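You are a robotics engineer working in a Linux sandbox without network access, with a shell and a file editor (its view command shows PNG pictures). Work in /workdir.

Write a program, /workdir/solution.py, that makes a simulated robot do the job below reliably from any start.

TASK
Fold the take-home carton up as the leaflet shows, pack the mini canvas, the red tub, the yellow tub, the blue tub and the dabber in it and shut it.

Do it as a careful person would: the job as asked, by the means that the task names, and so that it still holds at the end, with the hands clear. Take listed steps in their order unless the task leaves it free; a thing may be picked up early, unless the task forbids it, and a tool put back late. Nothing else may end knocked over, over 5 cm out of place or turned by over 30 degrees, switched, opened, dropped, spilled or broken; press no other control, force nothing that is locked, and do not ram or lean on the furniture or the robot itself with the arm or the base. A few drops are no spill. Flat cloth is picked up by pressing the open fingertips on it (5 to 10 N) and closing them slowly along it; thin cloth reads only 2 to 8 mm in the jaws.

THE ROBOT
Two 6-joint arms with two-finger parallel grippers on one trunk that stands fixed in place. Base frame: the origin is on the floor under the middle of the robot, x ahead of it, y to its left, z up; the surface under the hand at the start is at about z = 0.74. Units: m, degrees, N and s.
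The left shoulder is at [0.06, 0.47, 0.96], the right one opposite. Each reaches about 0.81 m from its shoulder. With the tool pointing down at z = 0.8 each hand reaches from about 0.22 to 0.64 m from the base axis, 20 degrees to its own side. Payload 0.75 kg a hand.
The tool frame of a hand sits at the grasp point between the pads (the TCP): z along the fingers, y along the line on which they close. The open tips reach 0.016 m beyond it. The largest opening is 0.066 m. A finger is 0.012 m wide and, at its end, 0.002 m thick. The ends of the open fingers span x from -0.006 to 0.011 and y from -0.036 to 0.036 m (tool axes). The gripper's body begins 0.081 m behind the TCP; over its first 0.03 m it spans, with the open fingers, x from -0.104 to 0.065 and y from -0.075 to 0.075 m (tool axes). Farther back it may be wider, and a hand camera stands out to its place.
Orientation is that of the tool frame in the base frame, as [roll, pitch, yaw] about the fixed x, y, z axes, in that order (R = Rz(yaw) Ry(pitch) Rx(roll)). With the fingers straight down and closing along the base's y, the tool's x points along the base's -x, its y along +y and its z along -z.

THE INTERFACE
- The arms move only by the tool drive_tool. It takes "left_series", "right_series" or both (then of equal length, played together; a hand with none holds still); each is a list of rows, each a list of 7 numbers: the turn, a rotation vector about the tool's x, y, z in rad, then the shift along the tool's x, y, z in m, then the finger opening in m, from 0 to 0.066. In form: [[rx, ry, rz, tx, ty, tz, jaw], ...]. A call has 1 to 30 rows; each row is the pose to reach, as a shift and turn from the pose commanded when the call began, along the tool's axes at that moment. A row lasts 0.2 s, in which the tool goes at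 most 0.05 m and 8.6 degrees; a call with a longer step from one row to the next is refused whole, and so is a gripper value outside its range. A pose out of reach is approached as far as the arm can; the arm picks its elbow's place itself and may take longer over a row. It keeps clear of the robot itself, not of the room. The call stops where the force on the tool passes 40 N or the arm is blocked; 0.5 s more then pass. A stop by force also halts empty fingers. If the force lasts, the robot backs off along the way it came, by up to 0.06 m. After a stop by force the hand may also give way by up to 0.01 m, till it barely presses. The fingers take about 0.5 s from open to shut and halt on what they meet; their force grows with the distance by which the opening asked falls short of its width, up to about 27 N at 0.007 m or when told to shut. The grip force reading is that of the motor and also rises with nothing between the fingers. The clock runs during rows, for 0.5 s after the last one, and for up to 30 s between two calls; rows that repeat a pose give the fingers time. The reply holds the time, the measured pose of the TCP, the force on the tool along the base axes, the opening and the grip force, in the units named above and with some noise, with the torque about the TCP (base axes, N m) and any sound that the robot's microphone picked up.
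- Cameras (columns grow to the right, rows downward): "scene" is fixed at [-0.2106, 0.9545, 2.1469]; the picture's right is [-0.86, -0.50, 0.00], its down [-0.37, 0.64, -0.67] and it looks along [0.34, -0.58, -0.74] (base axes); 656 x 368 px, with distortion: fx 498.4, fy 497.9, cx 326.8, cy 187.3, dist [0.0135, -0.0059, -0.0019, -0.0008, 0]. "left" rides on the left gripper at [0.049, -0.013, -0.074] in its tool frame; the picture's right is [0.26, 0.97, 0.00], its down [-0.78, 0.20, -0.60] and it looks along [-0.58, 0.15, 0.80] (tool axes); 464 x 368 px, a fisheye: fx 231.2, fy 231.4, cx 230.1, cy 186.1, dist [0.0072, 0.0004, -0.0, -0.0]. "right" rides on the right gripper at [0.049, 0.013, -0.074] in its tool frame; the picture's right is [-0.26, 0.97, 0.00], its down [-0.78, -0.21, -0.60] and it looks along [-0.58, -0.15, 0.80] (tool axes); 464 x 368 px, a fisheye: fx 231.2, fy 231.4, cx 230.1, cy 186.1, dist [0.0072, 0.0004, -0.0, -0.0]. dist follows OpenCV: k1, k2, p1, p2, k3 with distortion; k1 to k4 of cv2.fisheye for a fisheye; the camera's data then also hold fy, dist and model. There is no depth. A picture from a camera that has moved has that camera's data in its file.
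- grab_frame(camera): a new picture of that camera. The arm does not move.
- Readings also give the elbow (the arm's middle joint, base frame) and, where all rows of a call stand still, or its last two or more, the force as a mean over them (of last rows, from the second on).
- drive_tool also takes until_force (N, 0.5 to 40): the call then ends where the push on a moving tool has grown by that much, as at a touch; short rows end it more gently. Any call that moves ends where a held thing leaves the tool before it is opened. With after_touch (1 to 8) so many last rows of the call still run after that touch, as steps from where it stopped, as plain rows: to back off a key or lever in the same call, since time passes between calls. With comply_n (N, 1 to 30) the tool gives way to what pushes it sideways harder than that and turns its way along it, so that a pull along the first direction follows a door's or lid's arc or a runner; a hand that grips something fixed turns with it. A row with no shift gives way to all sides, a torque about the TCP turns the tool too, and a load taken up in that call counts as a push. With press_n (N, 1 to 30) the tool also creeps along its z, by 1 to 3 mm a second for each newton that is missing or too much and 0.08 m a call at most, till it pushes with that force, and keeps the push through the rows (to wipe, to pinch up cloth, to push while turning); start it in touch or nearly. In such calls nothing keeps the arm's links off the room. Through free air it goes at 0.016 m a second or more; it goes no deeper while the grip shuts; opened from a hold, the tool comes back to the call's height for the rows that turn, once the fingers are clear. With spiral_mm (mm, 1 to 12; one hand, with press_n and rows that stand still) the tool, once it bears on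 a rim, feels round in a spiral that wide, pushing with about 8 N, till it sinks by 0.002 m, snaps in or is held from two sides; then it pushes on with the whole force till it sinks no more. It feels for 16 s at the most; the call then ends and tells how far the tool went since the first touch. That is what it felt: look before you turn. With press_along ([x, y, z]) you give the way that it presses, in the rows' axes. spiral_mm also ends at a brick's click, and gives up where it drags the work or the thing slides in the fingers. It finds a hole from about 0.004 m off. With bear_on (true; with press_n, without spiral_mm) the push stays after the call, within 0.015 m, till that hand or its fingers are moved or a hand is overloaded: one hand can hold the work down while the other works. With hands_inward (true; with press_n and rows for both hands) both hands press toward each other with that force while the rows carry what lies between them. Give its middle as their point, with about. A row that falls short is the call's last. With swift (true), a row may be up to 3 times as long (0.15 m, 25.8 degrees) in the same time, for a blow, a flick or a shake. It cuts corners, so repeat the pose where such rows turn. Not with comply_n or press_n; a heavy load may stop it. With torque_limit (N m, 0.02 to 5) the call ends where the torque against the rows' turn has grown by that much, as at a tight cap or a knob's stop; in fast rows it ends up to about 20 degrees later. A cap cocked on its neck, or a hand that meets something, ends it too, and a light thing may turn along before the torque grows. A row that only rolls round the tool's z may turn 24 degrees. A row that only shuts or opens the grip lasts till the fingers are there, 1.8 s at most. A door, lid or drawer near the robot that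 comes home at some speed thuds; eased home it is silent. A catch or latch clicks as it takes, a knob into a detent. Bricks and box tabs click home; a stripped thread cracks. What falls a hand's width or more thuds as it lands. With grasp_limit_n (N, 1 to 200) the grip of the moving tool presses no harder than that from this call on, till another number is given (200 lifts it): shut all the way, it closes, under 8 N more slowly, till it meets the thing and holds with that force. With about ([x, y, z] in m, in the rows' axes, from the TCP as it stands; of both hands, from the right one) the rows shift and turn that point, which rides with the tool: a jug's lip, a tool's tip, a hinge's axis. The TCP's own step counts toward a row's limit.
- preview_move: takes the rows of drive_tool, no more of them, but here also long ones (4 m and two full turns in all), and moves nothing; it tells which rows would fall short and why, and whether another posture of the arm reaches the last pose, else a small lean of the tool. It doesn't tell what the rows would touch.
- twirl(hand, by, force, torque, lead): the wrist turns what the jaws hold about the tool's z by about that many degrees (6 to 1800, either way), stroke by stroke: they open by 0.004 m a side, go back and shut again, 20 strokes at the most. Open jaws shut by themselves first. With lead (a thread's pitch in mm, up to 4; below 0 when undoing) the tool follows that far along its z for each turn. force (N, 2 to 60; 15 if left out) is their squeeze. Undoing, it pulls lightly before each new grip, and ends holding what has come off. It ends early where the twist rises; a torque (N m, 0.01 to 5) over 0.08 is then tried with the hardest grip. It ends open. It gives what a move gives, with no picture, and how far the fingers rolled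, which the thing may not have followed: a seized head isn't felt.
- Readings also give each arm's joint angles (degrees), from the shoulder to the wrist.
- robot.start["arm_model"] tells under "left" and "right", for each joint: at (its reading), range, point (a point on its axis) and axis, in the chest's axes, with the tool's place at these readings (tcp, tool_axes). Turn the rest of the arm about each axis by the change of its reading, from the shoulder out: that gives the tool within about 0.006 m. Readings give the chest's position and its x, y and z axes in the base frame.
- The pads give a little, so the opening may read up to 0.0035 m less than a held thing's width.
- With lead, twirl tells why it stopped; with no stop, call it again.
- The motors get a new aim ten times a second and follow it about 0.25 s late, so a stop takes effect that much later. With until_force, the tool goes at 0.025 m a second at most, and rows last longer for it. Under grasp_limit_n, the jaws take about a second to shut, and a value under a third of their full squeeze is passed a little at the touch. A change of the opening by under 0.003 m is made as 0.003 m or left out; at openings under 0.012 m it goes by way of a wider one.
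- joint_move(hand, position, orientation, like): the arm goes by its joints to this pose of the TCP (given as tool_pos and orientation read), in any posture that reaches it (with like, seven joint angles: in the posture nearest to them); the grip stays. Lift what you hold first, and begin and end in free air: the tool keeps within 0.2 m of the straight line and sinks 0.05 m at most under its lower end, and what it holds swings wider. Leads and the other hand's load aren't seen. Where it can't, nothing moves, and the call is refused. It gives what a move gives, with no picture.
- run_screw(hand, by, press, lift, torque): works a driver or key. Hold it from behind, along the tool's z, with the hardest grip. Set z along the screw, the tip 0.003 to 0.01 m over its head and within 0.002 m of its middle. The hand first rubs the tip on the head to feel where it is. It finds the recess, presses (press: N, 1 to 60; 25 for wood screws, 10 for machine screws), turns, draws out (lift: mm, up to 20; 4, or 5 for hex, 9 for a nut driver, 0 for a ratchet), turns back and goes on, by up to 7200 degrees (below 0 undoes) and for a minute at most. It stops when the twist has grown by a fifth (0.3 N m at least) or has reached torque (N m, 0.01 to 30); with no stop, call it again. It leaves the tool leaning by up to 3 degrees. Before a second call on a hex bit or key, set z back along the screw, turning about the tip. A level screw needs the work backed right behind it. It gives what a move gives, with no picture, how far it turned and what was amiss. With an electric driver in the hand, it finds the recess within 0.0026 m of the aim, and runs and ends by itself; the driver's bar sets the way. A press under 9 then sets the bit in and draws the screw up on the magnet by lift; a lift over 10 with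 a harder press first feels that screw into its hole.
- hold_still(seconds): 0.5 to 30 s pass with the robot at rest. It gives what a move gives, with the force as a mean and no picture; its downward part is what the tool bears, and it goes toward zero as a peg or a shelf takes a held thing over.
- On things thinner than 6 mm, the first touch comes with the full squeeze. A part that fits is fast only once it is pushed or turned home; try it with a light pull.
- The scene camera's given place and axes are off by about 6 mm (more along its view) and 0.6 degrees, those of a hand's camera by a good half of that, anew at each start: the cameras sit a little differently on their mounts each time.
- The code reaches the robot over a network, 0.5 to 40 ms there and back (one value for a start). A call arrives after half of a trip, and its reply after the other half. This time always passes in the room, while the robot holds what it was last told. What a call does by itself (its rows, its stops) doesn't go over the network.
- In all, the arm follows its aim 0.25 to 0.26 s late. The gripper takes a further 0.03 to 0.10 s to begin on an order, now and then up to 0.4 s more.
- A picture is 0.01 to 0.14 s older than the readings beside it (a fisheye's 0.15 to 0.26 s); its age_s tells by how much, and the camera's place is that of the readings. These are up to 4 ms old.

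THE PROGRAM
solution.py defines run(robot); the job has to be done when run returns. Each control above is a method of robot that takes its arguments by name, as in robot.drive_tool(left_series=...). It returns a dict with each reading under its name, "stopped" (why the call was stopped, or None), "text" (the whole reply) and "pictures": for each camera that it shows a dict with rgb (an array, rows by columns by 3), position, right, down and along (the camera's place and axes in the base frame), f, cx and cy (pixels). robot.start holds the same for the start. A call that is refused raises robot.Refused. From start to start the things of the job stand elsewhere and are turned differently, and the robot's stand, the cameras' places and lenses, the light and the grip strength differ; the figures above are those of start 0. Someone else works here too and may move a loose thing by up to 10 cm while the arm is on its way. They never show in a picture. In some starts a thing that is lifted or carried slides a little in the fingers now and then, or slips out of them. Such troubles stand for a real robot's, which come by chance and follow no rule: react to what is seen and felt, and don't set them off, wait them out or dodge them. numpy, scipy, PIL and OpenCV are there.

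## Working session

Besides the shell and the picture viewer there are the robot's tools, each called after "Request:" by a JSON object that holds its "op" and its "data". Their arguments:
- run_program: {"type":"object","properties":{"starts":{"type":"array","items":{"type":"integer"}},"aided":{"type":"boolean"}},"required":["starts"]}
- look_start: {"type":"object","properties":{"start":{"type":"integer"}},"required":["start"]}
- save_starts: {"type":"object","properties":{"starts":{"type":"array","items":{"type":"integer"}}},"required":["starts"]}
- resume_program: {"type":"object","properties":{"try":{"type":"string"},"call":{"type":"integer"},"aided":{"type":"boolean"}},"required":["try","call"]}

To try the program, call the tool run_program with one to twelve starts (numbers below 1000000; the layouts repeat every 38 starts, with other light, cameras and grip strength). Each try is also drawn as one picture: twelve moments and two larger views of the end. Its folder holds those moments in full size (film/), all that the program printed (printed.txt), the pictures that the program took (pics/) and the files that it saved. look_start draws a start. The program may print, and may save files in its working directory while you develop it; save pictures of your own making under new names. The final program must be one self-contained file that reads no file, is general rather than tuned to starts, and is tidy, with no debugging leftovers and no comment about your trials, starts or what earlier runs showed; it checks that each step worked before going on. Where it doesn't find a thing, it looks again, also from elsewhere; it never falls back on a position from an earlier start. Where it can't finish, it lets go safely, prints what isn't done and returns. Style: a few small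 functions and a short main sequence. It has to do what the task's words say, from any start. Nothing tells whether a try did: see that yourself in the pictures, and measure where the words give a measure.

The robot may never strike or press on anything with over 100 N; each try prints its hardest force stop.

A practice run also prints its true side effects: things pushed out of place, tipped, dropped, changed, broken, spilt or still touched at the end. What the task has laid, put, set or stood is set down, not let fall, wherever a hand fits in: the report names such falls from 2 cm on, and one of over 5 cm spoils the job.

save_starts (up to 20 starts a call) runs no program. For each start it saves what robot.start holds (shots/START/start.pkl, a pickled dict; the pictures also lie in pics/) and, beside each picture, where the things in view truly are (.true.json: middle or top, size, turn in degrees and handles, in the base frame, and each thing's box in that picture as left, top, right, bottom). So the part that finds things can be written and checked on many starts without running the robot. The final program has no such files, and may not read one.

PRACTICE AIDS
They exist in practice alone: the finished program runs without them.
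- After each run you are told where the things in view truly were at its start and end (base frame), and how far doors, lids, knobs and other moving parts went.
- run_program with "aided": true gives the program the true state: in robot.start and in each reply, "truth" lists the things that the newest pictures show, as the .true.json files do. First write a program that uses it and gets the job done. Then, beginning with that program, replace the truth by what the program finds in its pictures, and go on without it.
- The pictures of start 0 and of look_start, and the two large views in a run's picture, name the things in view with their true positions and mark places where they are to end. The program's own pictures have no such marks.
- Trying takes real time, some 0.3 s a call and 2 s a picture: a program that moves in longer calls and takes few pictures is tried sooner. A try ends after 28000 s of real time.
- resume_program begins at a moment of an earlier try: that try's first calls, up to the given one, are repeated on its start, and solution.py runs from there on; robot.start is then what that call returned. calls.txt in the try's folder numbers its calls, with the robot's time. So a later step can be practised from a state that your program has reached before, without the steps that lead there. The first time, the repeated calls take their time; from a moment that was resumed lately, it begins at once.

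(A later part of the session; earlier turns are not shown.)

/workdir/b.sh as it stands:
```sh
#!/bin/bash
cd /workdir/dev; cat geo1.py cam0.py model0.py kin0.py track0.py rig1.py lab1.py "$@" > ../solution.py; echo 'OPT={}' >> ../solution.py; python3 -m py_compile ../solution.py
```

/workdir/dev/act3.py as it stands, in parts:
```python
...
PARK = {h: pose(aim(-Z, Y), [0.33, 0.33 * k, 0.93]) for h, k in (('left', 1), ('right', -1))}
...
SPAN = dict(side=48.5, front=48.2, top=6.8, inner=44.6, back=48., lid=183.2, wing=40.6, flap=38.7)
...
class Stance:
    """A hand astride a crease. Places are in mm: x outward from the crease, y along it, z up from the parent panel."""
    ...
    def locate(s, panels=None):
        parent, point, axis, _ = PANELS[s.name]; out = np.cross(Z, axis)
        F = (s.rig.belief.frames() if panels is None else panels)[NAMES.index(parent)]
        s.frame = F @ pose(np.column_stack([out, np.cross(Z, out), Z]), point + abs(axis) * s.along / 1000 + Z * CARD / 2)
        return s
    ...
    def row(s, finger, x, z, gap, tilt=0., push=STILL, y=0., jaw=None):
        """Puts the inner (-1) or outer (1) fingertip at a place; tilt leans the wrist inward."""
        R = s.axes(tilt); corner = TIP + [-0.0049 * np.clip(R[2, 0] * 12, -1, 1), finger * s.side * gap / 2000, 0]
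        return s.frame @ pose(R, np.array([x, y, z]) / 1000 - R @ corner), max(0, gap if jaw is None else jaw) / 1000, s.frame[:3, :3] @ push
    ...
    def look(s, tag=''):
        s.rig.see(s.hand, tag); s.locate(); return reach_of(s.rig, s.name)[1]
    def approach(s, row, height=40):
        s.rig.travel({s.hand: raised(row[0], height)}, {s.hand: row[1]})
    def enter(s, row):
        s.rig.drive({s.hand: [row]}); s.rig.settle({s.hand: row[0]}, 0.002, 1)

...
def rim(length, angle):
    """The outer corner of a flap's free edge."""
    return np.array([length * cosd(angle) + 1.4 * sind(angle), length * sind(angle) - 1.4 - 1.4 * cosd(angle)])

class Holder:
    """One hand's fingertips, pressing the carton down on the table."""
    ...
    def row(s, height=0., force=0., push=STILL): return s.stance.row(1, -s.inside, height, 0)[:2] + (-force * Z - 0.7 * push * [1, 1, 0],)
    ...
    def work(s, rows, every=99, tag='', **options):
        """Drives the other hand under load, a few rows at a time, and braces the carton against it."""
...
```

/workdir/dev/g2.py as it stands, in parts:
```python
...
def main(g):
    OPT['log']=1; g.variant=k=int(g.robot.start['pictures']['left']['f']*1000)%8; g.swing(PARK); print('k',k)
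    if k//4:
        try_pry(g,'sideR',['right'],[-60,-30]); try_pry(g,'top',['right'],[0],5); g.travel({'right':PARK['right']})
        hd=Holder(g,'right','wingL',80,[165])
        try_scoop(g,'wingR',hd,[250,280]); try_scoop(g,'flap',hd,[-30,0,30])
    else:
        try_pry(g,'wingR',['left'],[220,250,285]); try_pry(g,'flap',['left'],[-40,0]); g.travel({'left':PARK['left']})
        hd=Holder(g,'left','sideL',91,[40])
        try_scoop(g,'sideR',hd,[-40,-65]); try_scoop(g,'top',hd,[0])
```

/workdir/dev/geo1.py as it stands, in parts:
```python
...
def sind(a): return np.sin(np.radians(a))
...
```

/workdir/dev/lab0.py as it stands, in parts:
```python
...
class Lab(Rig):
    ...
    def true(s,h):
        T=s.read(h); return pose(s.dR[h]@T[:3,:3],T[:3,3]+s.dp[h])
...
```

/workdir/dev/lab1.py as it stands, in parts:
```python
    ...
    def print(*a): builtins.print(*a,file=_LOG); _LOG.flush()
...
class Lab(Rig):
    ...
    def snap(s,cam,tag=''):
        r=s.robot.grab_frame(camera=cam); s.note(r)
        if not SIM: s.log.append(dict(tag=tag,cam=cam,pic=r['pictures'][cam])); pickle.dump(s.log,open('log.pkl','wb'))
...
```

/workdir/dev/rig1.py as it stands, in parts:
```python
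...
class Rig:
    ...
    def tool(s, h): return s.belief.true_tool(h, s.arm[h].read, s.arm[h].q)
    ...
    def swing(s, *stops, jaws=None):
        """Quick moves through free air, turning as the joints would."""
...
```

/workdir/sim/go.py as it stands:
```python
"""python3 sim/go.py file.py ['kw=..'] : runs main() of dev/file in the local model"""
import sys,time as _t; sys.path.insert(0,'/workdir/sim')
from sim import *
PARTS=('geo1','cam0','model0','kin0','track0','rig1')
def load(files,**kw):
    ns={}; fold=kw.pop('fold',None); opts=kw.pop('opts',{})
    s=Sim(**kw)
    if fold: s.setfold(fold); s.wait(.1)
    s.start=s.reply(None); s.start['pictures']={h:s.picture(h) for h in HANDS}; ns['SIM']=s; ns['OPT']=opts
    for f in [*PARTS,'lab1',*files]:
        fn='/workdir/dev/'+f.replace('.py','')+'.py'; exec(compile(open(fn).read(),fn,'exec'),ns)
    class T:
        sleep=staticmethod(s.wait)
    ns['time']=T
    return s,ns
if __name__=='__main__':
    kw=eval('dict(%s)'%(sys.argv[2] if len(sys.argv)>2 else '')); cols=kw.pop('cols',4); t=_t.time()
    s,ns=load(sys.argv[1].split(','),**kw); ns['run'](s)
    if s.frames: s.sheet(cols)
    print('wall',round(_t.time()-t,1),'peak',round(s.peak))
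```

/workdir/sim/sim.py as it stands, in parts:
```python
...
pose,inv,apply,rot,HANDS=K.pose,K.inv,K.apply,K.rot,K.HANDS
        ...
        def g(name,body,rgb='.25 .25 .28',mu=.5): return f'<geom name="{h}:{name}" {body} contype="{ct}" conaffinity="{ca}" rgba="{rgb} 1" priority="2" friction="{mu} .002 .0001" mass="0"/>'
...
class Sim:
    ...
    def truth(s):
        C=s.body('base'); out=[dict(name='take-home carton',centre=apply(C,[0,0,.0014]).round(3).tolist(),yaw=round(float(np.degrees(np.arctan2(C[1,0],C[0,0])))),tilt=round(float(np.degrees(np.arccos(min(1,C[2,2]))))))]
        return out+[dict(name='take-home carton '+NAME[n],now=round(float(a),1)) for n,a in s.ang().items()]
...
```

```bash
cd /workdir; sed -i "s/int(g.robot.start\['pictures'\]\['left'\]\['f'\]\*1000)%8/round(g.robot.start['pictures']['left']['f']*10)%8/" dev/g2.py; ./b.sh act3.py g2.py; python3 - <<'E'
import pickle
for s in range(20):
    print(s,round(pickle.load(open(f'/workdir/shots/{s}/start.pkl','rb'))['pictures']['left']['f']*10)%8,end='; ')
E
python3 - <<'E'
import json,glob
for s in range(20):
    T={}
    for f in glob.glob(f'/workdir/shots/{s}/pics/*.true.json'):
        d=json.load(open(f)); d=d if isinstance(d,list) else d.get('things',d)
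        for t in d: T[t['name']]=t
    t=T.get('take-home carton'); print(s,t and (t['centre'][:2],t['yaw']),end='; ')
E
```

```text
0 0; 1 0; 2 0; 3 0; 4 0; 5 0; 6 0; 7 0; 8 0; 9 0; 10 0; 11 0; 12 0; 13 0; 14 0; 15 0; 16 0; 17 0; 18 0; 19 0; 0 ([0.484, -0.184], 19.0); 1 ([0.439, -0.062], 16.0); 2 ([0.442, -0.051], -16.0); 3 ([0.48, -0.109], -6.0); 4 ([0.394, -0.141], -16.0); 5 ([0.474, -0.113], 0.0); 6 ([0.449, -0.066], -17.0); 7 ([0.465, -0.055], 29.0); 8 ([0.376, -0.053], -5.0); 9 ([0.422, -0.07], 35.0); 10 ([0.393, -0.104], 13.0); 11 ([0.391, -0.121], 0.0); 12 ([0.402, -0.095], 15.0); 13 ([0.433, -0.133], 15.0); 14 ([0.345, -0.093], 7.0); 15 ([0.418, -0.075], 2.0); 16 ([0.495, -0.158], 17.0); 17 ([0.426, -0.073], -15.0); 18 ([0.378, -0.072], 6.0); 19 ([0.436, -0.06], -1.0); 
```

```bash
cd /workdir; python3 - <<'E'
import pickle
for s in (8,11,14,15,18,19,10,12):
    S=pickle.load(open(f'/workdir/shots/{s}/start.pkl','rb')); p=S['pictures']
    print(s,p['left']['f'],p['left']['cx'],p['scene']['f'],S['left_tool_pos'],round(S['left_tool_pos'][0]*1e4)%8)
E
```

```text
8 231.2 230.1 356.6 [0.3466, 0.234, 1.0699] 2
11 231.2 230.1 487.2 [0.33, 0.1255, 0.9966] 4
14 231.2 230.1 455.3 [0.3636, 0.2065, 1.0467] 4
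15 231.2 230.1 391.2 [0.3423, 0.2397, 1.0287] 7
18 231.2 230.1 498.4 [0.3205, 0.1501, 1.0606] 5
19 231.2 230.1 434.3 [0.3179, 0.1553, 1.0555] 3
10 231.2 230.1 394.4 [0.3672, 0.1992, 1.0036] 0
12 231.2 230.1 498.4 [0.3305, 0.1249, 0.9932] 1
```

```bash
cd /workdir; sed -i "s/round(g.robot.start\['pictures'\]\['left'\]\['f'\]\*10)%8/round(g.robot.start['left_tool_pos'][0]*1e4)%8/" dev/g2.py; ./b.sh act3.py g2.py
```

```text
(no output)
```

Request:
{"op": "run_program", "data": {"starts": [8,11,18,10], "aided": true}}

```text
start 8: the program ran to its end; ended at 88 s after 119 calls; force stops 0; side effects: th box is still touched; picture: runs/025_start8/film.png
truly, at the start (base frame, m): take-home carton middle [0.376, -0.053, 0.741], turned -5.0 degrees; mini canvas middle [0.491, -0.358, 0.754], turned 94.0 degrees; take-home carton inside top [0.376, -0.051, 0.743], turned -5.0 degrees; red tub middle [0.341, 0.435, 0.756], turned -110.0 degrees; yellow tub middle [0.408, 0.411, 0.756], turned -70.0 degrees; blue tub middle [0.476, 0.386, 0.756], turned -30.0 degrees; dabber middle [0.606, -0.355, 0.754], turned -176.0 degrees; take-home carton front wall middle [0.366, -0.173, 0.741], turned to -0.0 degrees (shut 90.0, open 0.0); take-home carton wall top middle [0.364, -0.201, 0.741], turned to -0.0 degrees (shut 90.0, open 0.0); take-home carton left front ear middle [0.251, -0.165, 0.741], turned to -0.0 degrees (shut 90.0, open 0.0); take-home carton inner wall middle [0.362, -0.227, 0.741], turned to 0.0 degrees (shut 90.0, open 0.0); take-home carton left side middle [0.261, -0.043, 0.741], turned to -0.0 degrees (shut 90.0, open 0.0); take-home carton right front ear middle [0.481, -0.185, 0.741], turned to -0.0 degrees (shut 90.0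, open 0.0); take-home carton right side middle [0.492, -0.063, 0.741], turned to 0.0 degrees (shut 90.0, open 0.0); take-home carton left lid wing middle [0.291, 0.194, 0.741], turned to 0.0 degrees (shut 90.0, open 0.0); take-home carton lid middle [0.396, 0.182, 0.741], turned to 0.0 degrees (shut 90.0, open 0.0)
truly, at the end (base frame, m): take-home carton middle [0.367, -0.062, 0.741], turned -10.0 degrees; mini canvas middle [0.491, -0.358, 0.754], turned 94.0 degrees; take-home carton inside top [0.367, -0.061, 0.743], turned -10.0 degrees; yellow tub middle [0.408, 0.411, 0.756], turned -70.0 degrees; blue tub middle [0.476, 0.386, 0.756], turned -30.0 degrees; dabber middle [0.606, -0.355, 0.754], turned -176.0 degrees; take-home carton inner wall middle [0.336, -0.235, 0.742], turned to 0.2 degrees (shut 90.0, open 0.0); take-home carton wall top middle [0.341, -0.208, 0.742], turned to 0.1 degrees (shut 90.0, open 0.0); take-home carton front wall middle [0.346, -0.181, 0.742], turned to 0.1 degrees (shut 90.0, open 0.0); take-home carton back wall middle [0.388, 0.057, 0.741], turned to 0.0 degrees (shut 90.0, open 0.0); take-home carton left side middle [0.253, -0.042, 0.742], turned to 0.0 degrees (shut 90.0, open 0.0); take-home carton right side middle [0.481, -0.083, 0.742], turned to 0.3 degrees (shut 90.0, open 0.0); take-home carton right front ear middle [0.459, -0.203, 0.742], turned to 0.0 degrees (shut 90.0, open 0.0); take-home carton left front ear middle [0.232, -0.162, 0.742], turned to 0.0 degrees (shut 90.0, open 0.0); take-home carton left back ear middle [0.275, 0.077, 0.742], turned to 0.1 degrees (shut 90.0, open 0.0); take-home carton right back ear middle [0.502, 0.036, 0.742], turned to 0.2 degrees (shut 90.0, open 0.0)
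truly, parts that move: take-home carton front wall turns from 90 (shut) to 0 (open) degrees: -0 at the start, -0 to 8.6 on the way, 0.1 at the end; take-home carton wall top turns from 90 (shut) to 0 (open) degrees: -0 at the start, -0 to 14 on the way, 0.1 at the end; take-home carton left front ear turns from 90 (shut) to 0 (open) degrees: -0 at the start, -0 to -0 on the way, 0 at the end; take-home carton inner wall turns from 90 (shut) to 0 (open) degrees: 0 at the start, 0 to 13.2 on the way, 0.2 at the end; take-home carton left side turns from 90 (shut) to 0 (open) degrees: -0 at the start, -0 to -0 on the way, 0 at the end; take-home carton right front ear turns from 90 (shut) to 0 (open) degrees: -0 at the start, -0 to -0 on the way, 0 at the end; take-home carton right side turns from 90 (shut) to 0 (open) degrees: 0 at the start, 0 to 0.3 on the way, 0.3 at the end; take-home carton left lid wing turns from 90 (shut) to 0 (open) degrees: 0 at the start, 0 to 0 on the way, 0 at the end

start 11: the program ran to its end; ended at 107 s after 144 calls; force stops 0; side effects: th box lid is still touched; picture: runs/025_start11/film.png
truly, at the start (base frame, m): take-home carton middle [0.391, -0.121, 0.741], turned 0.0 degrees; mini canvas middle [0.353, -0.409, 0.754], turned 57.0 degrees; take-home carton inside top [0.391, -0.119, 0.743], turned 0.0 degrees; red tub middle [0.39, 0.338, 0.756], turned -98.0 degrees; yellow tub middle [0.461, 0.328, 0.756], turned -58.0 degrees; blue tub middle [0.533, 0.318, 0.756], turned -18.0 degrees; dabber middle [0.446, -0.477, 0.754], turned 147.0 degrees; take-home carton left lid wing middle [0.284, 0.118, 0.741], turned to 0.0 degrees (shut 90.0, open 0.0); take-home carton lid middle [0.39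, 0.115, 0.741], turned to 0.0 degrees (shut 90.0, open 0.0); take-home carton lid flap middle [0.389, 0.226, 0.741], turned to 0.0 degrees (shut 90.0, open 0.0); take-home carton left back ear middle [0.275, -0.001, 0.741], turned to 0.0 degrees (shut 90.0, open 0.0); take-home carton back wall middle [0.39, 0.0, 0.741], turned to -0.0 degrees (shut 90.0, open 0.0); take-home carton right lid wing middle [0.495, 0.119, 0.741], turned to 0.0 degrees (shut 90.0, open 0.0); take-home carton left side middle [0.276, -0.122, 0.741], turned to 0.0 degrees (shut 90.0, open 0.0); take-home carton left front ear middle [0.277, -0.244, 0.741], turned to -0.0 degrees (shut 90.0, open 0.0); take-home carton front wall middle [0.392, -0.242, 0.741], turned to -0.0 degrees (shut 90.0, open 0.0)
truly, at the end (base frame, m): take-home carton middle [0.398, -0.101, 0.742], turned 1.0 degrees; mini canvas middle [0.353, -0.409, 0.754], turned 57.0 degrees; take-home carton inside top [0.398, -0.099, 0.743], turned 1.0 degrees; red tub middle [0.39, 0.338, 0.756], turned -98.0 degrees; yellow tub middle [0.461, 0.328, 0.756], turned -58.0 degrees; blue tub middle [0.533, 0.318, 0.756], turned -18.0 degrees; dabber middle [0.446, -0.477, 0.754], turned 147.0 degrees; take-home carton back wall middle [0.395, 0.02, 0.741], turned to -0.0 degrees (shut 90.0, open 0.0); take-home carton lid flap middle [0.39, 0.247, 0.741], turned to -0.0 degrees (shut 90.0, open 0.0); take-home carton lid middle [0.392, 0.136, 0.741], turned to 0.0 degrees (shut 90.0, open 0.0); take-home carton left back ear middle [0.279, 0.017, 0.742], turned to 0.0 degrees (shut 90.0, open 0.0); take-home carton left lid wing middle [0.286, 0.137, 0.742], turned to 0.1 degrees (shut 90.0, open 0.0); take-home carton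 right back ear middle [0.51, 0.022, 0.742], turned to 0.0 degrees (shut 90.0, open 0.0); take-home carton right lid wing middle [0.498, 0.141, 0.742], turned to 0.0 degrees (shut 90.0, open 0.0); tub board middle [0.47, 0.335, 0.749], turned -98.0 degrees; take-home carton left side middle [0.282, -0.103, 0.742], turned to 0.0 degrees (shut 90.0, open 0.0)
truly, parts that move: take-home carton left lid wing turns from 90 (shut) to 0 (open) degrees: 0 at the start, 0 to 0.1 on the way, 0.1 at the end; take-home carton lid turns from 90 (shut) to 0 (open) degrees: 0 at the start, 0 to 0 on the way, 0 at the end; take-home carton lid flap turns from 90 (shut) to 0 (open) degrees: 0 at the start, -0.1 to 0 on the way, -0 at the end; take-home carton left back ear turns from 90 (shut) to 0 (open) degrees: 0 at the start, 0 to 0 on the way, 0 at the end; take-home carton back wall turns from 90 (shut) to 0 (open) degrees: -0 at the start, -0 to -0 on the way, -0 at the end; take-home carton right lid wing turns from 90 (shut) to 0 (open) degrees: 0 at the start, 0 to 0.4 on the way, 0 at the end; take-home carton left side turns from 90 (shut) to 0 (open) degrees: 0 at the start, 0 to 0 on the way, 0 at the end; take-home carton left front ear turns from 90 (shut) to 0 (open) degrees: -0 at the start, -0 to -0 on the way, 0 at the end

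start 18: the program ran to its end; ended at 91 s after 123 calls; force stops 0; side effects: th box lid is still touched; picture: runs/025_start18/film.png
truly, at the start (base frame, m): take-home carton middle [0.378, -0.072, 0.741], turned 6.0 degrees; mini canvas middle [0.502, -0.435, 0.754], turned -124.0 degrees; take-home carton inside top [0.378, -0.07, 0.743], turned 6.0 degrees; red tub middle [0.416, 0.445, 0.756], turned -112.0 degrees; yellow tub middle [0.483, 0.418, 0.756], turned -72.0 degrees; blue tub middle [0.549, 0.391, 0.756], turned -32.0 degrees; dabber middle [0.41, -0.366, 0.754], turned -34.0 degrees; take-home carton left side middle [0.263, -0.084, 0.741], turned to -0.0 degrees (shut 90.0, open 0.0); take-home carton lid middle [0.354, 0.163, 0.741], turned to -0.0 degrees (shut 90.0, open 0.0); take-home carton left lid wing middle [0.248, 0.155, 0.741], turned to 0.0 degrees (shut 90.0, open 0.0); take-home carton back wall middle [0.366, 0.048, 0.741], turned to -0.0 degrees (shut 90.0, open 0.0); take-home carton left back ear middle [0.251, 0.036, 0.741], turned to 0.0 degrees (shut 90.0, open 0.0); take-home carton lid flap middle [0.342, 0.274, 0.741], turned to 0.0 degrees (shut 90.0, open 0.0); take-home carton left front ear middle [0.276, -0.206, 0.741], turned to -0.0 degrees (shut 90.0, open 0.0); take-home carton right lid wing middle [0.458, 0.178, 0.741], turned to 0.0 degrees (shut 90.0, open 0.0); take-home carton front wall middle [0.391, -0.192, 0.741], turned to -0.0 degrees (shut 90.0, open 0.0)
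truly, at the end (base frame, m): take-home carton middle [0.385, -0.056, 0.742], turned 10.0 degrees; mini canvas middle [0.502, -0.435, 0.754], turned -124.0 degrees; red tub middle [0.416, 0.445, 0.756], turned -112.0 degrees; yellow tub middle [0.483, 0.418, 0.756], turned -72.0 degrees; blue tub middle [0.549, 0.391, 0.756], turned -32.0 degrees; dabber middle [0.41, -0.366, 0.754], turned -34.0 degrees; take-home carton lid flap middle [0.326, 0.286, 0.742], turned to 0.1 degrees (shut 90.0, open 0.0); take-home carton back wall middle [0.365, 0.063, 0.741], turned to -0.0 degrees (shut 90.0, open 0.0); take-home carton lid middle [0.345, 0.177, 0.741], turned to 0.0 degrees (shut 90.0, open 0.0); take-home carton left back ear middle [0.251, 0.043, 0.742], turned to 0.0 degrees (shut 90.0, open 0.0); take-home carton left lid wing middle [0.24, 0.162, 0.742], turned to 0.2 degrees (shut 90.0, open 0.0); take-home carton right back ear middle [0.479, 0.082, 0.742], turned to 0.0 degrees (shut 90.0, open 0.0); take-home carton right lid wing middle [0.449, 0.198, 0.742], turned to 0.2 degrees (shut 90.0, open 0.0); tub board middle [0.493, 0.422, 0.749], turned -112.0 degrees; take-home carton left side middle [0.271, -0.076, 0.742], turned to 0.0 degrees (shut 90.0, open 0.0); take-home carton right side middle [0.499, -0.036, 0.742], turned to 1.2 degrees (shut 90.0, open 0.0)
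truly, parts that move: take-home carton left side turns from 90 (shut) to 0 (open) degrees: -0 at the start, -0 to -0 on the way, 0 at the end; take-home carton lid turns from 90 (shut) to 0 (open) degrees: -0 at the start, -0 to 0.1 on the way, 0 at the end; take-home carton left lid wing turns from 90 (shut) to 0 (open) degrees: 0 at the start, 0 to 0.2 on the way, 0.2 at the end; take-home carton back wall turns from 90 (shut) to 0 (open) degrees: -0 at the start, -0.1 to -0 on the way, -0 at the end; take-home carton left back ear turns from 90 (shut) to 0 (open) degrees: 0 at the start, 0 to 0 on the way, 0 at the end; take-home carton lid flap turns from 90 (shut) to 0 (open) degrees: 0 at the start, 0 to 0.1 on the way, 0.1 at the end; take-home carton left front ear turns from 90 (shut) to 0 (open) degrees: -0 at the start, -0 to -0 on the way, 0 at the end; take-home carton right lid wing turns from 90 (shut) to 0 (open) degrees: 0 at the start, 0 to 0.2 on the way, 0.2 at the end

start 10: the program ran to its end; ended at 105 s after 141 calls; force stops 0; side effects: th box is still touched; picture: runs/025_start10/film.png
truly, at the start (base frame, m): take-home carton middle [0.393, -0.104, 0.741], turned 13.0 degrees; mini canvas middle [0.592, -0.386, 0.754], turned -63.0 degrees; take-home carton inside top [0.392, -0.102, 0.743], turned 13.0 degrees; red tub middle [0.482, 0.366, 0.756], turned -94.0 degrees; yellow tub middle [0.553, 0.362, 0.756], turned -54.0 degrees; blue tub middle [0.625, 0.357, 0.756], turned -14.0 degrees; dabber middle [0.488, -0.434, 0.754], turned 27.0 degrees; take-home carton lid flap middle [0.312, 0.234, 0.741], turned to 0.0 degrees (shut 90.0, open 0.0); take-home carton lid middle [0.338, 0.126, 0.741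], turned to -0.0 degrees (shut 90.0, open 0.0); take-home carton right lid wing middle [0.44, 0.154, 0.741], turned to 0.0 degrees (shut 90.0, open 0.0); take-home carton left side middle [0.28, -0.131, 0.741], turned to 0.0 degrees (shut 90.0, open 0.0); take-home carton left lid wing middle [0.234, 0.104, 0.741], turned to 0.0 degrees (shut 90.0, open 0.0); take-home carton left front ear middle [0.309, -0.25, 0.741], turned to -0.0 degrees (shut 90.0, open 0.0); take-home carton back wall middle [0.364, 0.014, 0.741], turned to -0.0 degrees (shut 90.0, open 0.0); take-home carton right back ear middle [0.477, 0.04, 0.741], turned to 0.0 degrees (shut 90.0, open 0.0); take-home carton front wall middle [0.421, -0.221, 0.741], turned to -0.0 degrees (shut 90.0, open 0.0)
truly, at the end (base frame, m): take-home carton middle [0.384, -0.123, 0.741], turned 6.0 degrees; mini canvas middle [0.592, -0.386, 0.754], turned -63.0 degrees; take-home carton inside top [0.384, -0.122, 0.743], turned 6.0 degrees; yellow tub middle [0.553, 0.362, 0.756], turned -54.0 degrees; blue tub middle [0.625, 0.357, 0.756], turned -14.0 degrees; dabber middle [0.488, -0.434, 0.754], turned 27.0 degrees; take-home carton inner wall middle [0.403, -0.297, 0.742], turned to 0.7 degrees (shut 90.0, open 0.0); take-home carton wall top middle [0.4, -0.271, 0.742], turned to 0.5 degrees (shut 90.0, open 0.0); take-home carton front wall middle [0.397, -0.243, 0.742], turned to 0.0 degrees (shut 90.0, open 0.0); take-home carton back wall middle [0.371, -0.003, 0.741], turned to 0.0 degrees (shut 90.0, open 0.0); take-home carton right side middle [0.499, -0.111, 0.742], turned to 0.0 degrees (shut 90.0, open 0.0); take-home carton left side middle [0.269, -0.136, 0.742], turned to 0.0 degrees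 (shut 90.0, open 0.0); take-home carton right front ear middle [0.512, -0.232, 0.742], turned to 0.0 degrees (shut 90.0, open 0.0); take-home carton left front ear middle [0.283, -0.258, 0.742], turned to 0.1 degrees (shut 90.0, open 0.0); take-home carton right back ear middle [0.486, 0.009, 0.742], turned to 0.1 degrees (shut 90.0, open 0.0); take-home carton left back ear middle [0.256, -0.016, 0.742], turned to 0.0 degrees (shut 90.0, open 0.0)
truly, parts that move: take-home carton lid flap turns from 90 (shut) to 0 (open) degrees: 0 at the start, 0 to 41.7 on the way, 18.2 at the end; take-home carton lid turns from 90 (shut) to 0 (open) degrees: -0 at the start, -0.1 to -0 on the way, -0 at the end; take-home carton right lid wing turns from 90 (shut) to 0 (open) degrees: 0 at the start, 0 to 1.1 on the way, 0.5 at the end; take-home carton left side turns from 90 (shut) to 0 (open) degrees: 0 at the start, 0 to 0 on the way, 0 at the end; take-home carton left lid wing turns from 90 (shut) to 0 (open) degrees: 0 at the start, 0 to 0 on the way, 0 at the end; take-home carton left front ear turns from 90 (shut) to 0 (open) degrees: -0 at the start, -0 to 0.1 on the way, 0.1 at the end; take-home carton back wall turns from 90 (shut) to 0 (open) degrees: -0 at the start, -0 to -0 on the way, 0 at the end; take-home carton right back ear turns from 90 (shut) to 0 (open) degrees: 0 at the start, 0 to 0.1 on the way, 0.1 at the end
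```

```bash
cd /workdir; for s in 8 11 18 10; do echo == $s; grep -v "^ see" runs/025_start$s/log.txt | cut -c1-150 | sed 's/ | \[.*//' | grep -v " back t"; done
```

```text
== 8
k 2
 stance wingR left along 220 lean 0 tilt 0 side 1 score 14.1
#8 squeezed t=8.2 | l [103 223  2] e[0 3 0] F[10 -4 10] gap 49.3/9 |
#10 rolled t=9.8 | l [92 222 14] e[-7 3 -2] F[6 -4 3] gap 35.0/0 |
RESULT pry wingR 2 10 12 top 0.0 rest 0.0
#18 squeezed t=16.3 | l [105 222  2] e[2 2 0] F[8 -5 6] gap 45.7/1 |
#20 rolled t=18.0 | l [94 223 13] e[-4 4 -2] F[6 -4 0] gap 32.5/0 |
RESULT pry wingR 3 5 8 top 0.0 rest 0.0
#27 squeezed t=23.7 | l [103 220  2] e[0 0 0] F[7 -5 9] gap 47.5/4 |
#29 rolled t=25.1 | l [92 220 13] e[-5 1 -3] F[6 -5 3] gap 32.5/0 |
RESULT pry wingR 2 6 10 top 1.1 rest 1.1
 stance flap left along 0 lean 0 tilt 0 side 1 score 14.3
#38 squeezed t=33.5 | l [-3 344  1] e[-2 -0 -2] F[-6 4 21] gap 45.7/7 |
#40 rolled t=35.1 | l [-1 333 12] e[-1 -5 -4] F[-7 2 13] gap 32.0/0 | flap=13
RESULT pry flap 3 10 12 top 13.2 rest 13.2
 stance sideL left along 40 lean 30 tilt 0 side 1 score 12.7
 stance sideR right along -65 lean 0 tilt -10 side 1 score 11.6
#56 touch t=50.1 | r [111 -63  3] e[-2 1 1] F[17 8 7] gap 57.3/4 | hold 29 |
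#58 up t=50.9 | r [90 -50 28] e[-20  6 -6] F[9 10 -4] gap 56.0/0 | hold 27 |
RESULT scoop sideR 1 5 10 top -0.0 rest 0.0
#67 touch t=56.3 | r [111 -68  3] e[-2 -4 1] F[13 7 -2] gap 57.0/4 | hold 25 |
#69 up t=57.3 | r [80 -52 30] e[-23  9 -8] F[8 9 -4] gap 56.0/0 | hold 23 |
RESULT scoop sideR 2 5 3 top 0.0 rest 0.0
#79 touch t=63.5 | r [111 -63  3] e[-1 2 1] F[10 5 -2] gap 56.8/2 | hold 22 |
#81 up t=64.3 | r [91 -53 31] e[-16  7 -3] F[8 9 -4] gap 56.0/0 | hold 21 |
RESULT scoop sideR 1 3 3 top 0.3 rest 0.3
 stance top right along 0 lean 0 tilt -10 side -1 score 14.1
#92 touch t=72.9 | r [-1 -172  1] e[-1 -4 -1] F[-3 -11 19] gap 57.0/3 | hold 17 |
#94 up t=73.9 | r [ 2 -147  44] e[1 7 6] F[0 1 -6] gap 56.0/0 | hold 22 |
RESULT scoop top 2 3 10 top 0.0 rest 0.0
#103 touch t=79.5 | r [-0 -174  2] e[-1 -5 -1] F[-7 -15 24] gap 57.5/6 | hold 22 |
#105 up t=80.3 | r [ 1 -148  41] e[0 9 6] F[1 -0 -4] gap 56.0/0 | hold 22 |
RESULT scoop top 1 5 10 top 0.0 rest 0.0
#114 touch t=85.8 | r [ 1 -167  3] e[1 1 0] F[-4 -11  8] gap 56.8/3 | hold 22 |
#116 up t=86.8 | r [ 1 -158  40] e[1 -4 1] F[-1 -11 -4] gap 57.5/5 | hold 22 | front=9 top=14 inner=13
RESULT scoop top 2 5 3 top 14.0 rest 0.1
== mark 119 end
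== 11
k 4
 stance sideR right along -60 lean 0 tilt 0 side -1 score 14.2
#8 squeezed t=8.1 | r [111 -61  2] e[0 -2 0] F[11 6 8] gap 56.0/8 |
#10 rolled t=9.2 | r [101 -63 15] e[-5 -3 -2] F[7 4 2] gap 43.5/0 |
RESULT pry sideR 2 6 10 top 1.0 rest 1.0
#18 squeezed t=16.4 | r [114 -62  2] e[2 -2 1] F[7 6 12] gap 51.5/9 |
#20 rolled t=17.6 | r [104 -62 15] e[-2 -3 -2] F[8 5 4] gap 41.0/0 |
RESULT pry sideR 3 10 12 top 1.0 rest 1.0
#28 squeezed t=24.7 | r [113 -64  2] e[2 -3 1] F[2 2 15] gap 54.1/2 |
#30 rolled t=25.8 | r [104 -63 16] e[-0 -4 -2] F[4 3 5] gap 43.2/0 |
RESULT pry sideR 2 10 12 top 0.0 rest 0.0
 stance top right along 0 lean 0 tilt 0 side -1 score 14.3
#40 squeezed t=35.1 | r [-1 -171  1] e[-1 -5 0] F[-8 -6 18] gap 55.4/0 |
#42 rolled t=36.3 | r [ 0 -163  15] e[2 -1 -3] F[-6 -6 7] gap 44.2/0 |
RESULT pry top 3 5 8 top 0.1 rest 0.2
#50 squeezed t=43.2 | r [ 1 -175  1] e[1 -7 0] F[-6 -9 29] gap 63.4/5 |
#52 rolled t=44.6 | r [ 3 -160  16] e[3 1 -2] F[-5 -4 13] gap 42.9/0 |
RESULT pry top 2 6 10 top 0.5 rest 0.5
#60 squeezed t=51.5 | r [-2 -172  1] e[-1 -6 1] F[-10 -10 33] gap 58.2/9 |
#62 rolled t=52.6 | r [ 0 -158  15] e[0 2 -3] F[-6 -3 17] gap 40.6/0 |
RESULT pry top 3 10 12 top 0.5 rest 0.5
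 stance wingL right along 165 lean -30 tilt 0 side 1 score 12.7
 stance wingR left along 280 lean 0 tilt -10 side -1 score 14.1
#78 touch t=67.3 | l [102 277 -5] e[-1 -0 -7] F[16 -6 4] gap 57.0/3 | hold 22 |
#80 up t=68.1 | l [81 261 23] e[-17 -12 -5] F[11 -8 -4] gap 56.0/0 | hold 20 |
RESULT scoop wingR 1 5 10 top 0.4 rest 0.4
#90 touch t=74.2 | l [85 274 -1] e[-14 -6 -4] F[11 -6 -2] gap 56.0/1 | hold 23 |
#92 up t=75.2 | l [71 270 27] e[-16 -10 -4] F[12 -8 -4] gap 56.0/0 | hold 24 |
RESULT scoop wingR 2 5 3 top 0.0 rest 0.0
#102 touch t=81.3 | l [85 271 -1] e[-14 -9 -3] F[7 -5 -2] gap 56.0/0 | hold 19 |
#104 up t=82.1 | l [80 274 26] e[-11 -6 -3] F[10 -7 -4] gap 56.0/0 | hold 18 |
RESULT scoop wingR 1 3 3 top 0.0 rest 0.0
 stance flap left along -30 lean 0 tilt -10 side 1 score 14.1
#116 touch t=91.2 | l [-36 337 -3] e[-4 -1 -4] F[-5 7 13] gap 56.3/1 | hold 18 |
#118 up t=92.2 | l [-33 319 32] e[-1 -8 3] F[-2 2 -5] gap 56.0/0 | hold 18 |
RESULT scoop flap 2 3 10 top -0.0 rest -0.0
#127 touch t=97.7 | l [-39 332 -2] e[-8 -7 -4] F[-4 4 6] gap 56.0/1 | hold 23 |
#129 up t=98.5 | l [-30 318 33] e[0 -12  6] F[-1 2 -4] gap 56.0/0 | hold 23 |
RESULT scoop flap 1 5 10 top -0.0 rest -0.0
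#139 touch t=104.6 | l [-35 325  3] e[-4 -13  0] F[-5 5 3] gap 56.0/0 | hold 20 |
#141 up t=105.6 | l [-31 315 35] e[-1 -13  5] F[-1 1 -6] gap 56.0/0 | hold 21 |
RESULT scoop flap 2 5 3 top -0.0 rest -0.0
== mark 144 end
== 18
k 5
 stance sideR right along -60 lean 0 tilt 0 side 1 score 10.0
#8 squeezed t=8.2 | r [111 -61  1] e[0 -1 -0] F[10 6 11] gap 56.0/9 |
#10 rolled t=9.4 | r [101 -63 15] e[-5 -3 -3] F[7 4 3] gap 41.2/0 |
RESULT pry sideR 3 10 12 top 0.6 rest 0.6
#18 squeezed t=16.2 | r [114 -60  2] e[2 -0 1] F[7 5 14] gap 52.2/10 |
#20 rolled t=17.7 | r [106 -61 14] e[1 -1 -3] F[5 2 5] gap 42.0/0 |
RESULT pry sideR 2 10 12 top 0.5 rest 0.5
#28 squeezed t=24.8 | r [114 -58  2] e[2 1 1] F[4 2 6] gap 51.6/3 |
#30 rolled t=26.0 | r [109 -60 14] e[1 -3 -3] F[5 4 0] gap 40.6/0 |
RESULT pry sideR 3 5 8 top 1.3 rest 1.3
 stance top right along 0 lean 0 tilt 0 side -1 score 14.0
#40 squeezed t=35.3 | r [-0 -169  0] e[0 -1 -1] F[-6 -3 20] gap 56.8/0 |
#42 rolled t=36.2 | r [-0 -163  17] e[3 1 -1] F[-10 -7 16] gap 52.5/4 | top=23 inner=20
RESULT pry top 2 6 10 top 22.7 rest 4.4
 stance wingL right along 165 lean -42 tilt 0 side 1 score 11.5
 stance wingR left along 250 lean 0 tilt -10 side 1 score 14.2
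#58 touch t=51.2 | l [100 251  4] e[1 2 0] F[9 -3 8] gap 56.8/3 | hold 22 |
#60 up t=52.2 | l [77 241 32] e[-12 -6 -1] F[7 -7 -4] gap 56.0/0 | hold 21 |
RESULT scoop wingR 2 3 10 top 0.0 rest 0.0
#70 touch t=58.5 | l [98 247  4] e[-1 -3 -0] F[11 -3 9] gap 57.1/4 | hold 20 |
#72 up t=59.3 | l [77 235 25] e[-20 -8 -5] F[7 -8 -4] gap 56.0/0 | hold 21 |
RESULT scoop wingR 1 5 10 top 0.0 rest 0.0
#82 touch t=66.0 | l [98 246  4] e[-1 -4 1] F[14 -8 1] gap 57.1/4 | hold 21 |
#84 up t=67.0 | l [72 236 30] e[-20 -9 -3] F[8 -9 -4] gap 56.0/0 | hold 21 |
RESULT scoop wingR 2 5 3 top 0.0 rest 0.0
 stance flap left along 30 lean 0 tilt -10 side 1 score 14.2
#95 touch t=75.5 | l [29 338  3] e[-2 -0 -0] F[-5 8 3] gap 56.3/1 | hold 20 |
#97 up t=76.3 | l [31 322 35] e[1 -8 6] F[-2 1 -5] gap 56.0/0 | hold 20 |
RESULT scoop flap 1 3 3 top -0.0 rest -0.0
#107 touch t=82.7 | l [26 345  3] e[-4 7 -1] F[-8 12 23] gap 57.1/3 | hold 18 |
#109 up t=83.7 | l [30 322 35] e[-1 -6 4] F[-0 2 -6] gap 56.0/0 | hold 19 |
RESULT scoop flap 2 3 10 top -0.0 rest -0.0
#118 touch t=89.1 | l [30 338  3] e[-0 -0 -1] F[-5 8 14] gap 56.8/3 | hold 16 |
#120 up t=89.9 | l [34 321 37] e[2 -10  9] F[-2 0 -4] gap 56.0/0 | hold 18 |
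RESULT scoop flap 1 5 10 top 0.1 rest 0.1
== mark 123 end
== 10
k 0
 stance wingR left along 220 lean 0 tilt 0 side 1 score 14.4
#8 squeezed t=7.8 | l [104 223  1] e[1 2 -0] F[5 -6 14] gap 48.2/5 |
#10 rolled t=9.2 | l [95 222 15] e[-2 2 -1] F[1 -2 3] gap 35.2/0 |
RESULT pry wingR 2 6 10 top 1.0 rest 1.0
#18 squeezed t=16.2 | l [106 222  1] e[2 1 -0] F[4 -2 17] gap 44.9/3 |
#20 rolled t=17.9 | l [98 221 14] e[-1 1 -2] F[1 -3 4] gap 33.4/0 |
RESULT pry wingR 3 10 12 top 0.0 rest 0.0
#27 squeezed t=23.5 | l [102 221  2] e[1 0 -0] F[5 -4 15] gap 48.4/9 |
#29 rolled t=24.9 | l [95 219 15] e[-2 -0 -1] F[1 -2 4] gap 35.6/0 |
RESULT pry wingR 2 10 12 top 0.5 rest 0.5
 stance flap left along 0 lean 0 tilt 0 side 1 score 14.2
#39 squeezed t=34.0 | l [-1 344  2] e[-1 1 -1] F[-1 5 15] gap 42.8/6 |
#41 rolled t=35.6 | l [0 336 13] e[0 -1 -3] F[-4 6 8] gap 33.2/0 |
RESULT pry flap 3 5 8 top 0.0 rest 0.1
#49 squeezed t=41.9 | l [-2 345  2] e[-2 0 -1] F[-5 8 24] gap 43.1/6 |
#51 rolled t=43.4 | l [-0 336 12] e[-0 -3 -4] F[-2 0 13] gap 31.3/0 | flap=4
RESULT pry flap 2 6 10 top 4.1 rest 4.1
#58 squeezed t=49.0 | l [-1 345  1] e[-1 0 -2] F[-4 8 25] gap 43.0/8 |
#60 rolled t=51.0 | l [1 342 13] e[0 2 -3] F[-3 5 20] gap 37.1/8 | flap=42
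RESULT pry flap 3 10 12 top 41.7 rest 18.2
 stance sideL left along 40 lean 30 tilt 0 side -1 score 12.9
 stance sideR right along -65 lean 0 tilt -10 side 1 score 5.8
#76 touch t=66.0 | r [111 -62  3] e[-1 3 0] F[19 4 8] gap 56.8/3 | hold 28 |
#78 up t=66.7 | r [97 -50 25] e[-13  6 -9] F[15 7 -3] gap 56.0/0 | hold 25 |
RESULT scoop sideR 1 5 10 top 0.6 rest 0.6
#88 touch t=73.2 | r [111 -64  3] e[-2 -0 1] F[19 5 -2] gap 57.4/5 | hold 25 |
#90 up t=74.1 | r [89 -48 30] e[-16 11 -7] F[14 6 -4] gap 56.0/0 | hold 24 |
RESULT scoop sideR 2 5 3 top 0.0 rest 0.0
#100 touch t=80.2 | r [110 -63  3] e[-1 2 -0] F[18 6 -2] gap 56.8/3 | hold 23 |
#102 up t=81.0 | r [96 -53 30] e[-10  8 -4] F[11 6 -4] gap 56.0/0 | hold 21 |
RESULT scoop sideR 1 3 3 top -0.0 rest -0.0
 stance top right along 0 lean 0 tilt -10 side -1 score 14.0
#113 touch t=89.5 | r [ 0 -172  2] e[0 -4 -1] F[-4 -8 16] gap 56.8/3 | hold 22 |
#115 up t=90.5 | r [-2 -146  42] e[-2 7 3] F[-0 -2 -6] gap 56.0/0 | hold 21 |
RESULT scoop top 2 3 10 top 0.0 rest 0.0
#125 touch t=96.8 | r [-1 -168  2] e[-1 -0 -1] F[-1 -9 16] gap 57.0/3 | hold 23 |
#127 up t=97.6 | r [-2 -161  34] e[-2 -4 -2] F[-3 -11 -4] gap 57.4/4 | hold 23 | front=9 top=11 inner=10
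RESULT scoop top 1 5 10 top 11.1 rest 0.7
#136 touch t=103.0 | r [ 1 -168  2] e[1 0 -0] F[-8 -10  5] gap 56.9/3 | hold 22 |
#138 up t=104.0 | r [ 1 -158  39] e[1 -4 1] F[-3 -12 -3] gap 57.4/5 | hold 23 | front=10 top=13 inner=12
RESULT scoop top 2 5 3 top 13.3 rest 0.5
== mark 141 end
```

```bash
cd /workdir; cat > dev/g3.py <<'E'
def main(g):
    k=round(g.robot.start['left_tool_pos'][0]*1e4)%8; g.swing(PARK); print('k',k)
    rng=np.random.default_rng(k); V=list(itertools.product((2.5,6),(-4,-18,-35),(0,25),(3,12))); rng.shuffle(V)
    hd=Holder(g,'right','wingL',86,[165]); h='left'; name='flap'; length=SPAN['flap']; a=g.arm[h]
    for F,tilt,lean,N in V[:8]:
        st=Stance(g,h,name,0,lean,tilt,1).locate(); gap=62 if tilt>-10 else 30
        def at(angle, inward=0., down=0., back=0., lift=0.):
            x, z = rim(length, angle)
            return st.row(1, x + back, z + lift, gap, 0, np.array([-inward, 0, -down]))
        st.approach(at(0,back=5,lift=5),10); angle=st.look('low')
        if g.truth[name]['now']>2.5: break
        st.enter(at(0,back=4,lift=4))
        hd.work([at(0,0,1,3),at(0,0,1,-1),at(0,F+3,1),at(0,F+3,1)]); hd.work([at(0,F,N),at(0,F,N)]); g.snap(h,'touch')
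        def tipz():
            T=inv(st.frame)@g.tool(h); p=apply(T,[[x,gap/2000*st.side,.016] for x in(-.0012,.0086)])*1000; return p[p[:,2].argmin()]
        p0=tipz(); out=f'F{F} tilt{tilt} lean{lean} N{N} at {p0.round(1)} Fz{a.force[2]:.0f} grip{a.grip:.1f}:'
        for ang in (5,9,9,14,20):
            hd.work([at(ang,F)]); g.snap(h,'up'); p=tipz(); now=g.truth[name]['now']
            out+=f' [{p[2]-p0[2]:.1f} {length*sind(now):.1f} g{a.grip:.1f}]'
            if p[0]<length-9: break
        print('RESULT',out)
        hd.work([at(10,0,0,8,6)])
E
python3 sim/go.py act3,g3 "C=(.40,-.07,0),off=1,edge=.24,cols=8" 2>&1 | grep -v "^ see\|^      " | cut -c1-170 | uniq; ./b.sh act3.py g3.py
```

```text
k 4
 stance wingL right along 165 lean -42 tilt 0 side 1 score 7.9
RESULT F2.5 tilt-4 lean0 N3 at [38.2 -3.6 -2.4] Fz10 grip1.4: [1.4 1.1 g1.4] [4.7 4.4 g1.4] [4.7 4.4 g1.5] [7.9 7.5 g1.3] [11.7 11.1 g1.5]
RESULT F6 tilt-18 lean0 N3 at [38.1 -5.5 -1.5] Fz11 grip2.7: [1.5 2.9 g2.7] [4.9 6.5 g2.6] [5.0 6.7 g2.5] [8.3 10.1 g2.5] [12.4 14.4 g2.4]
== mark 41 end
wall 12.9 peak 30
```

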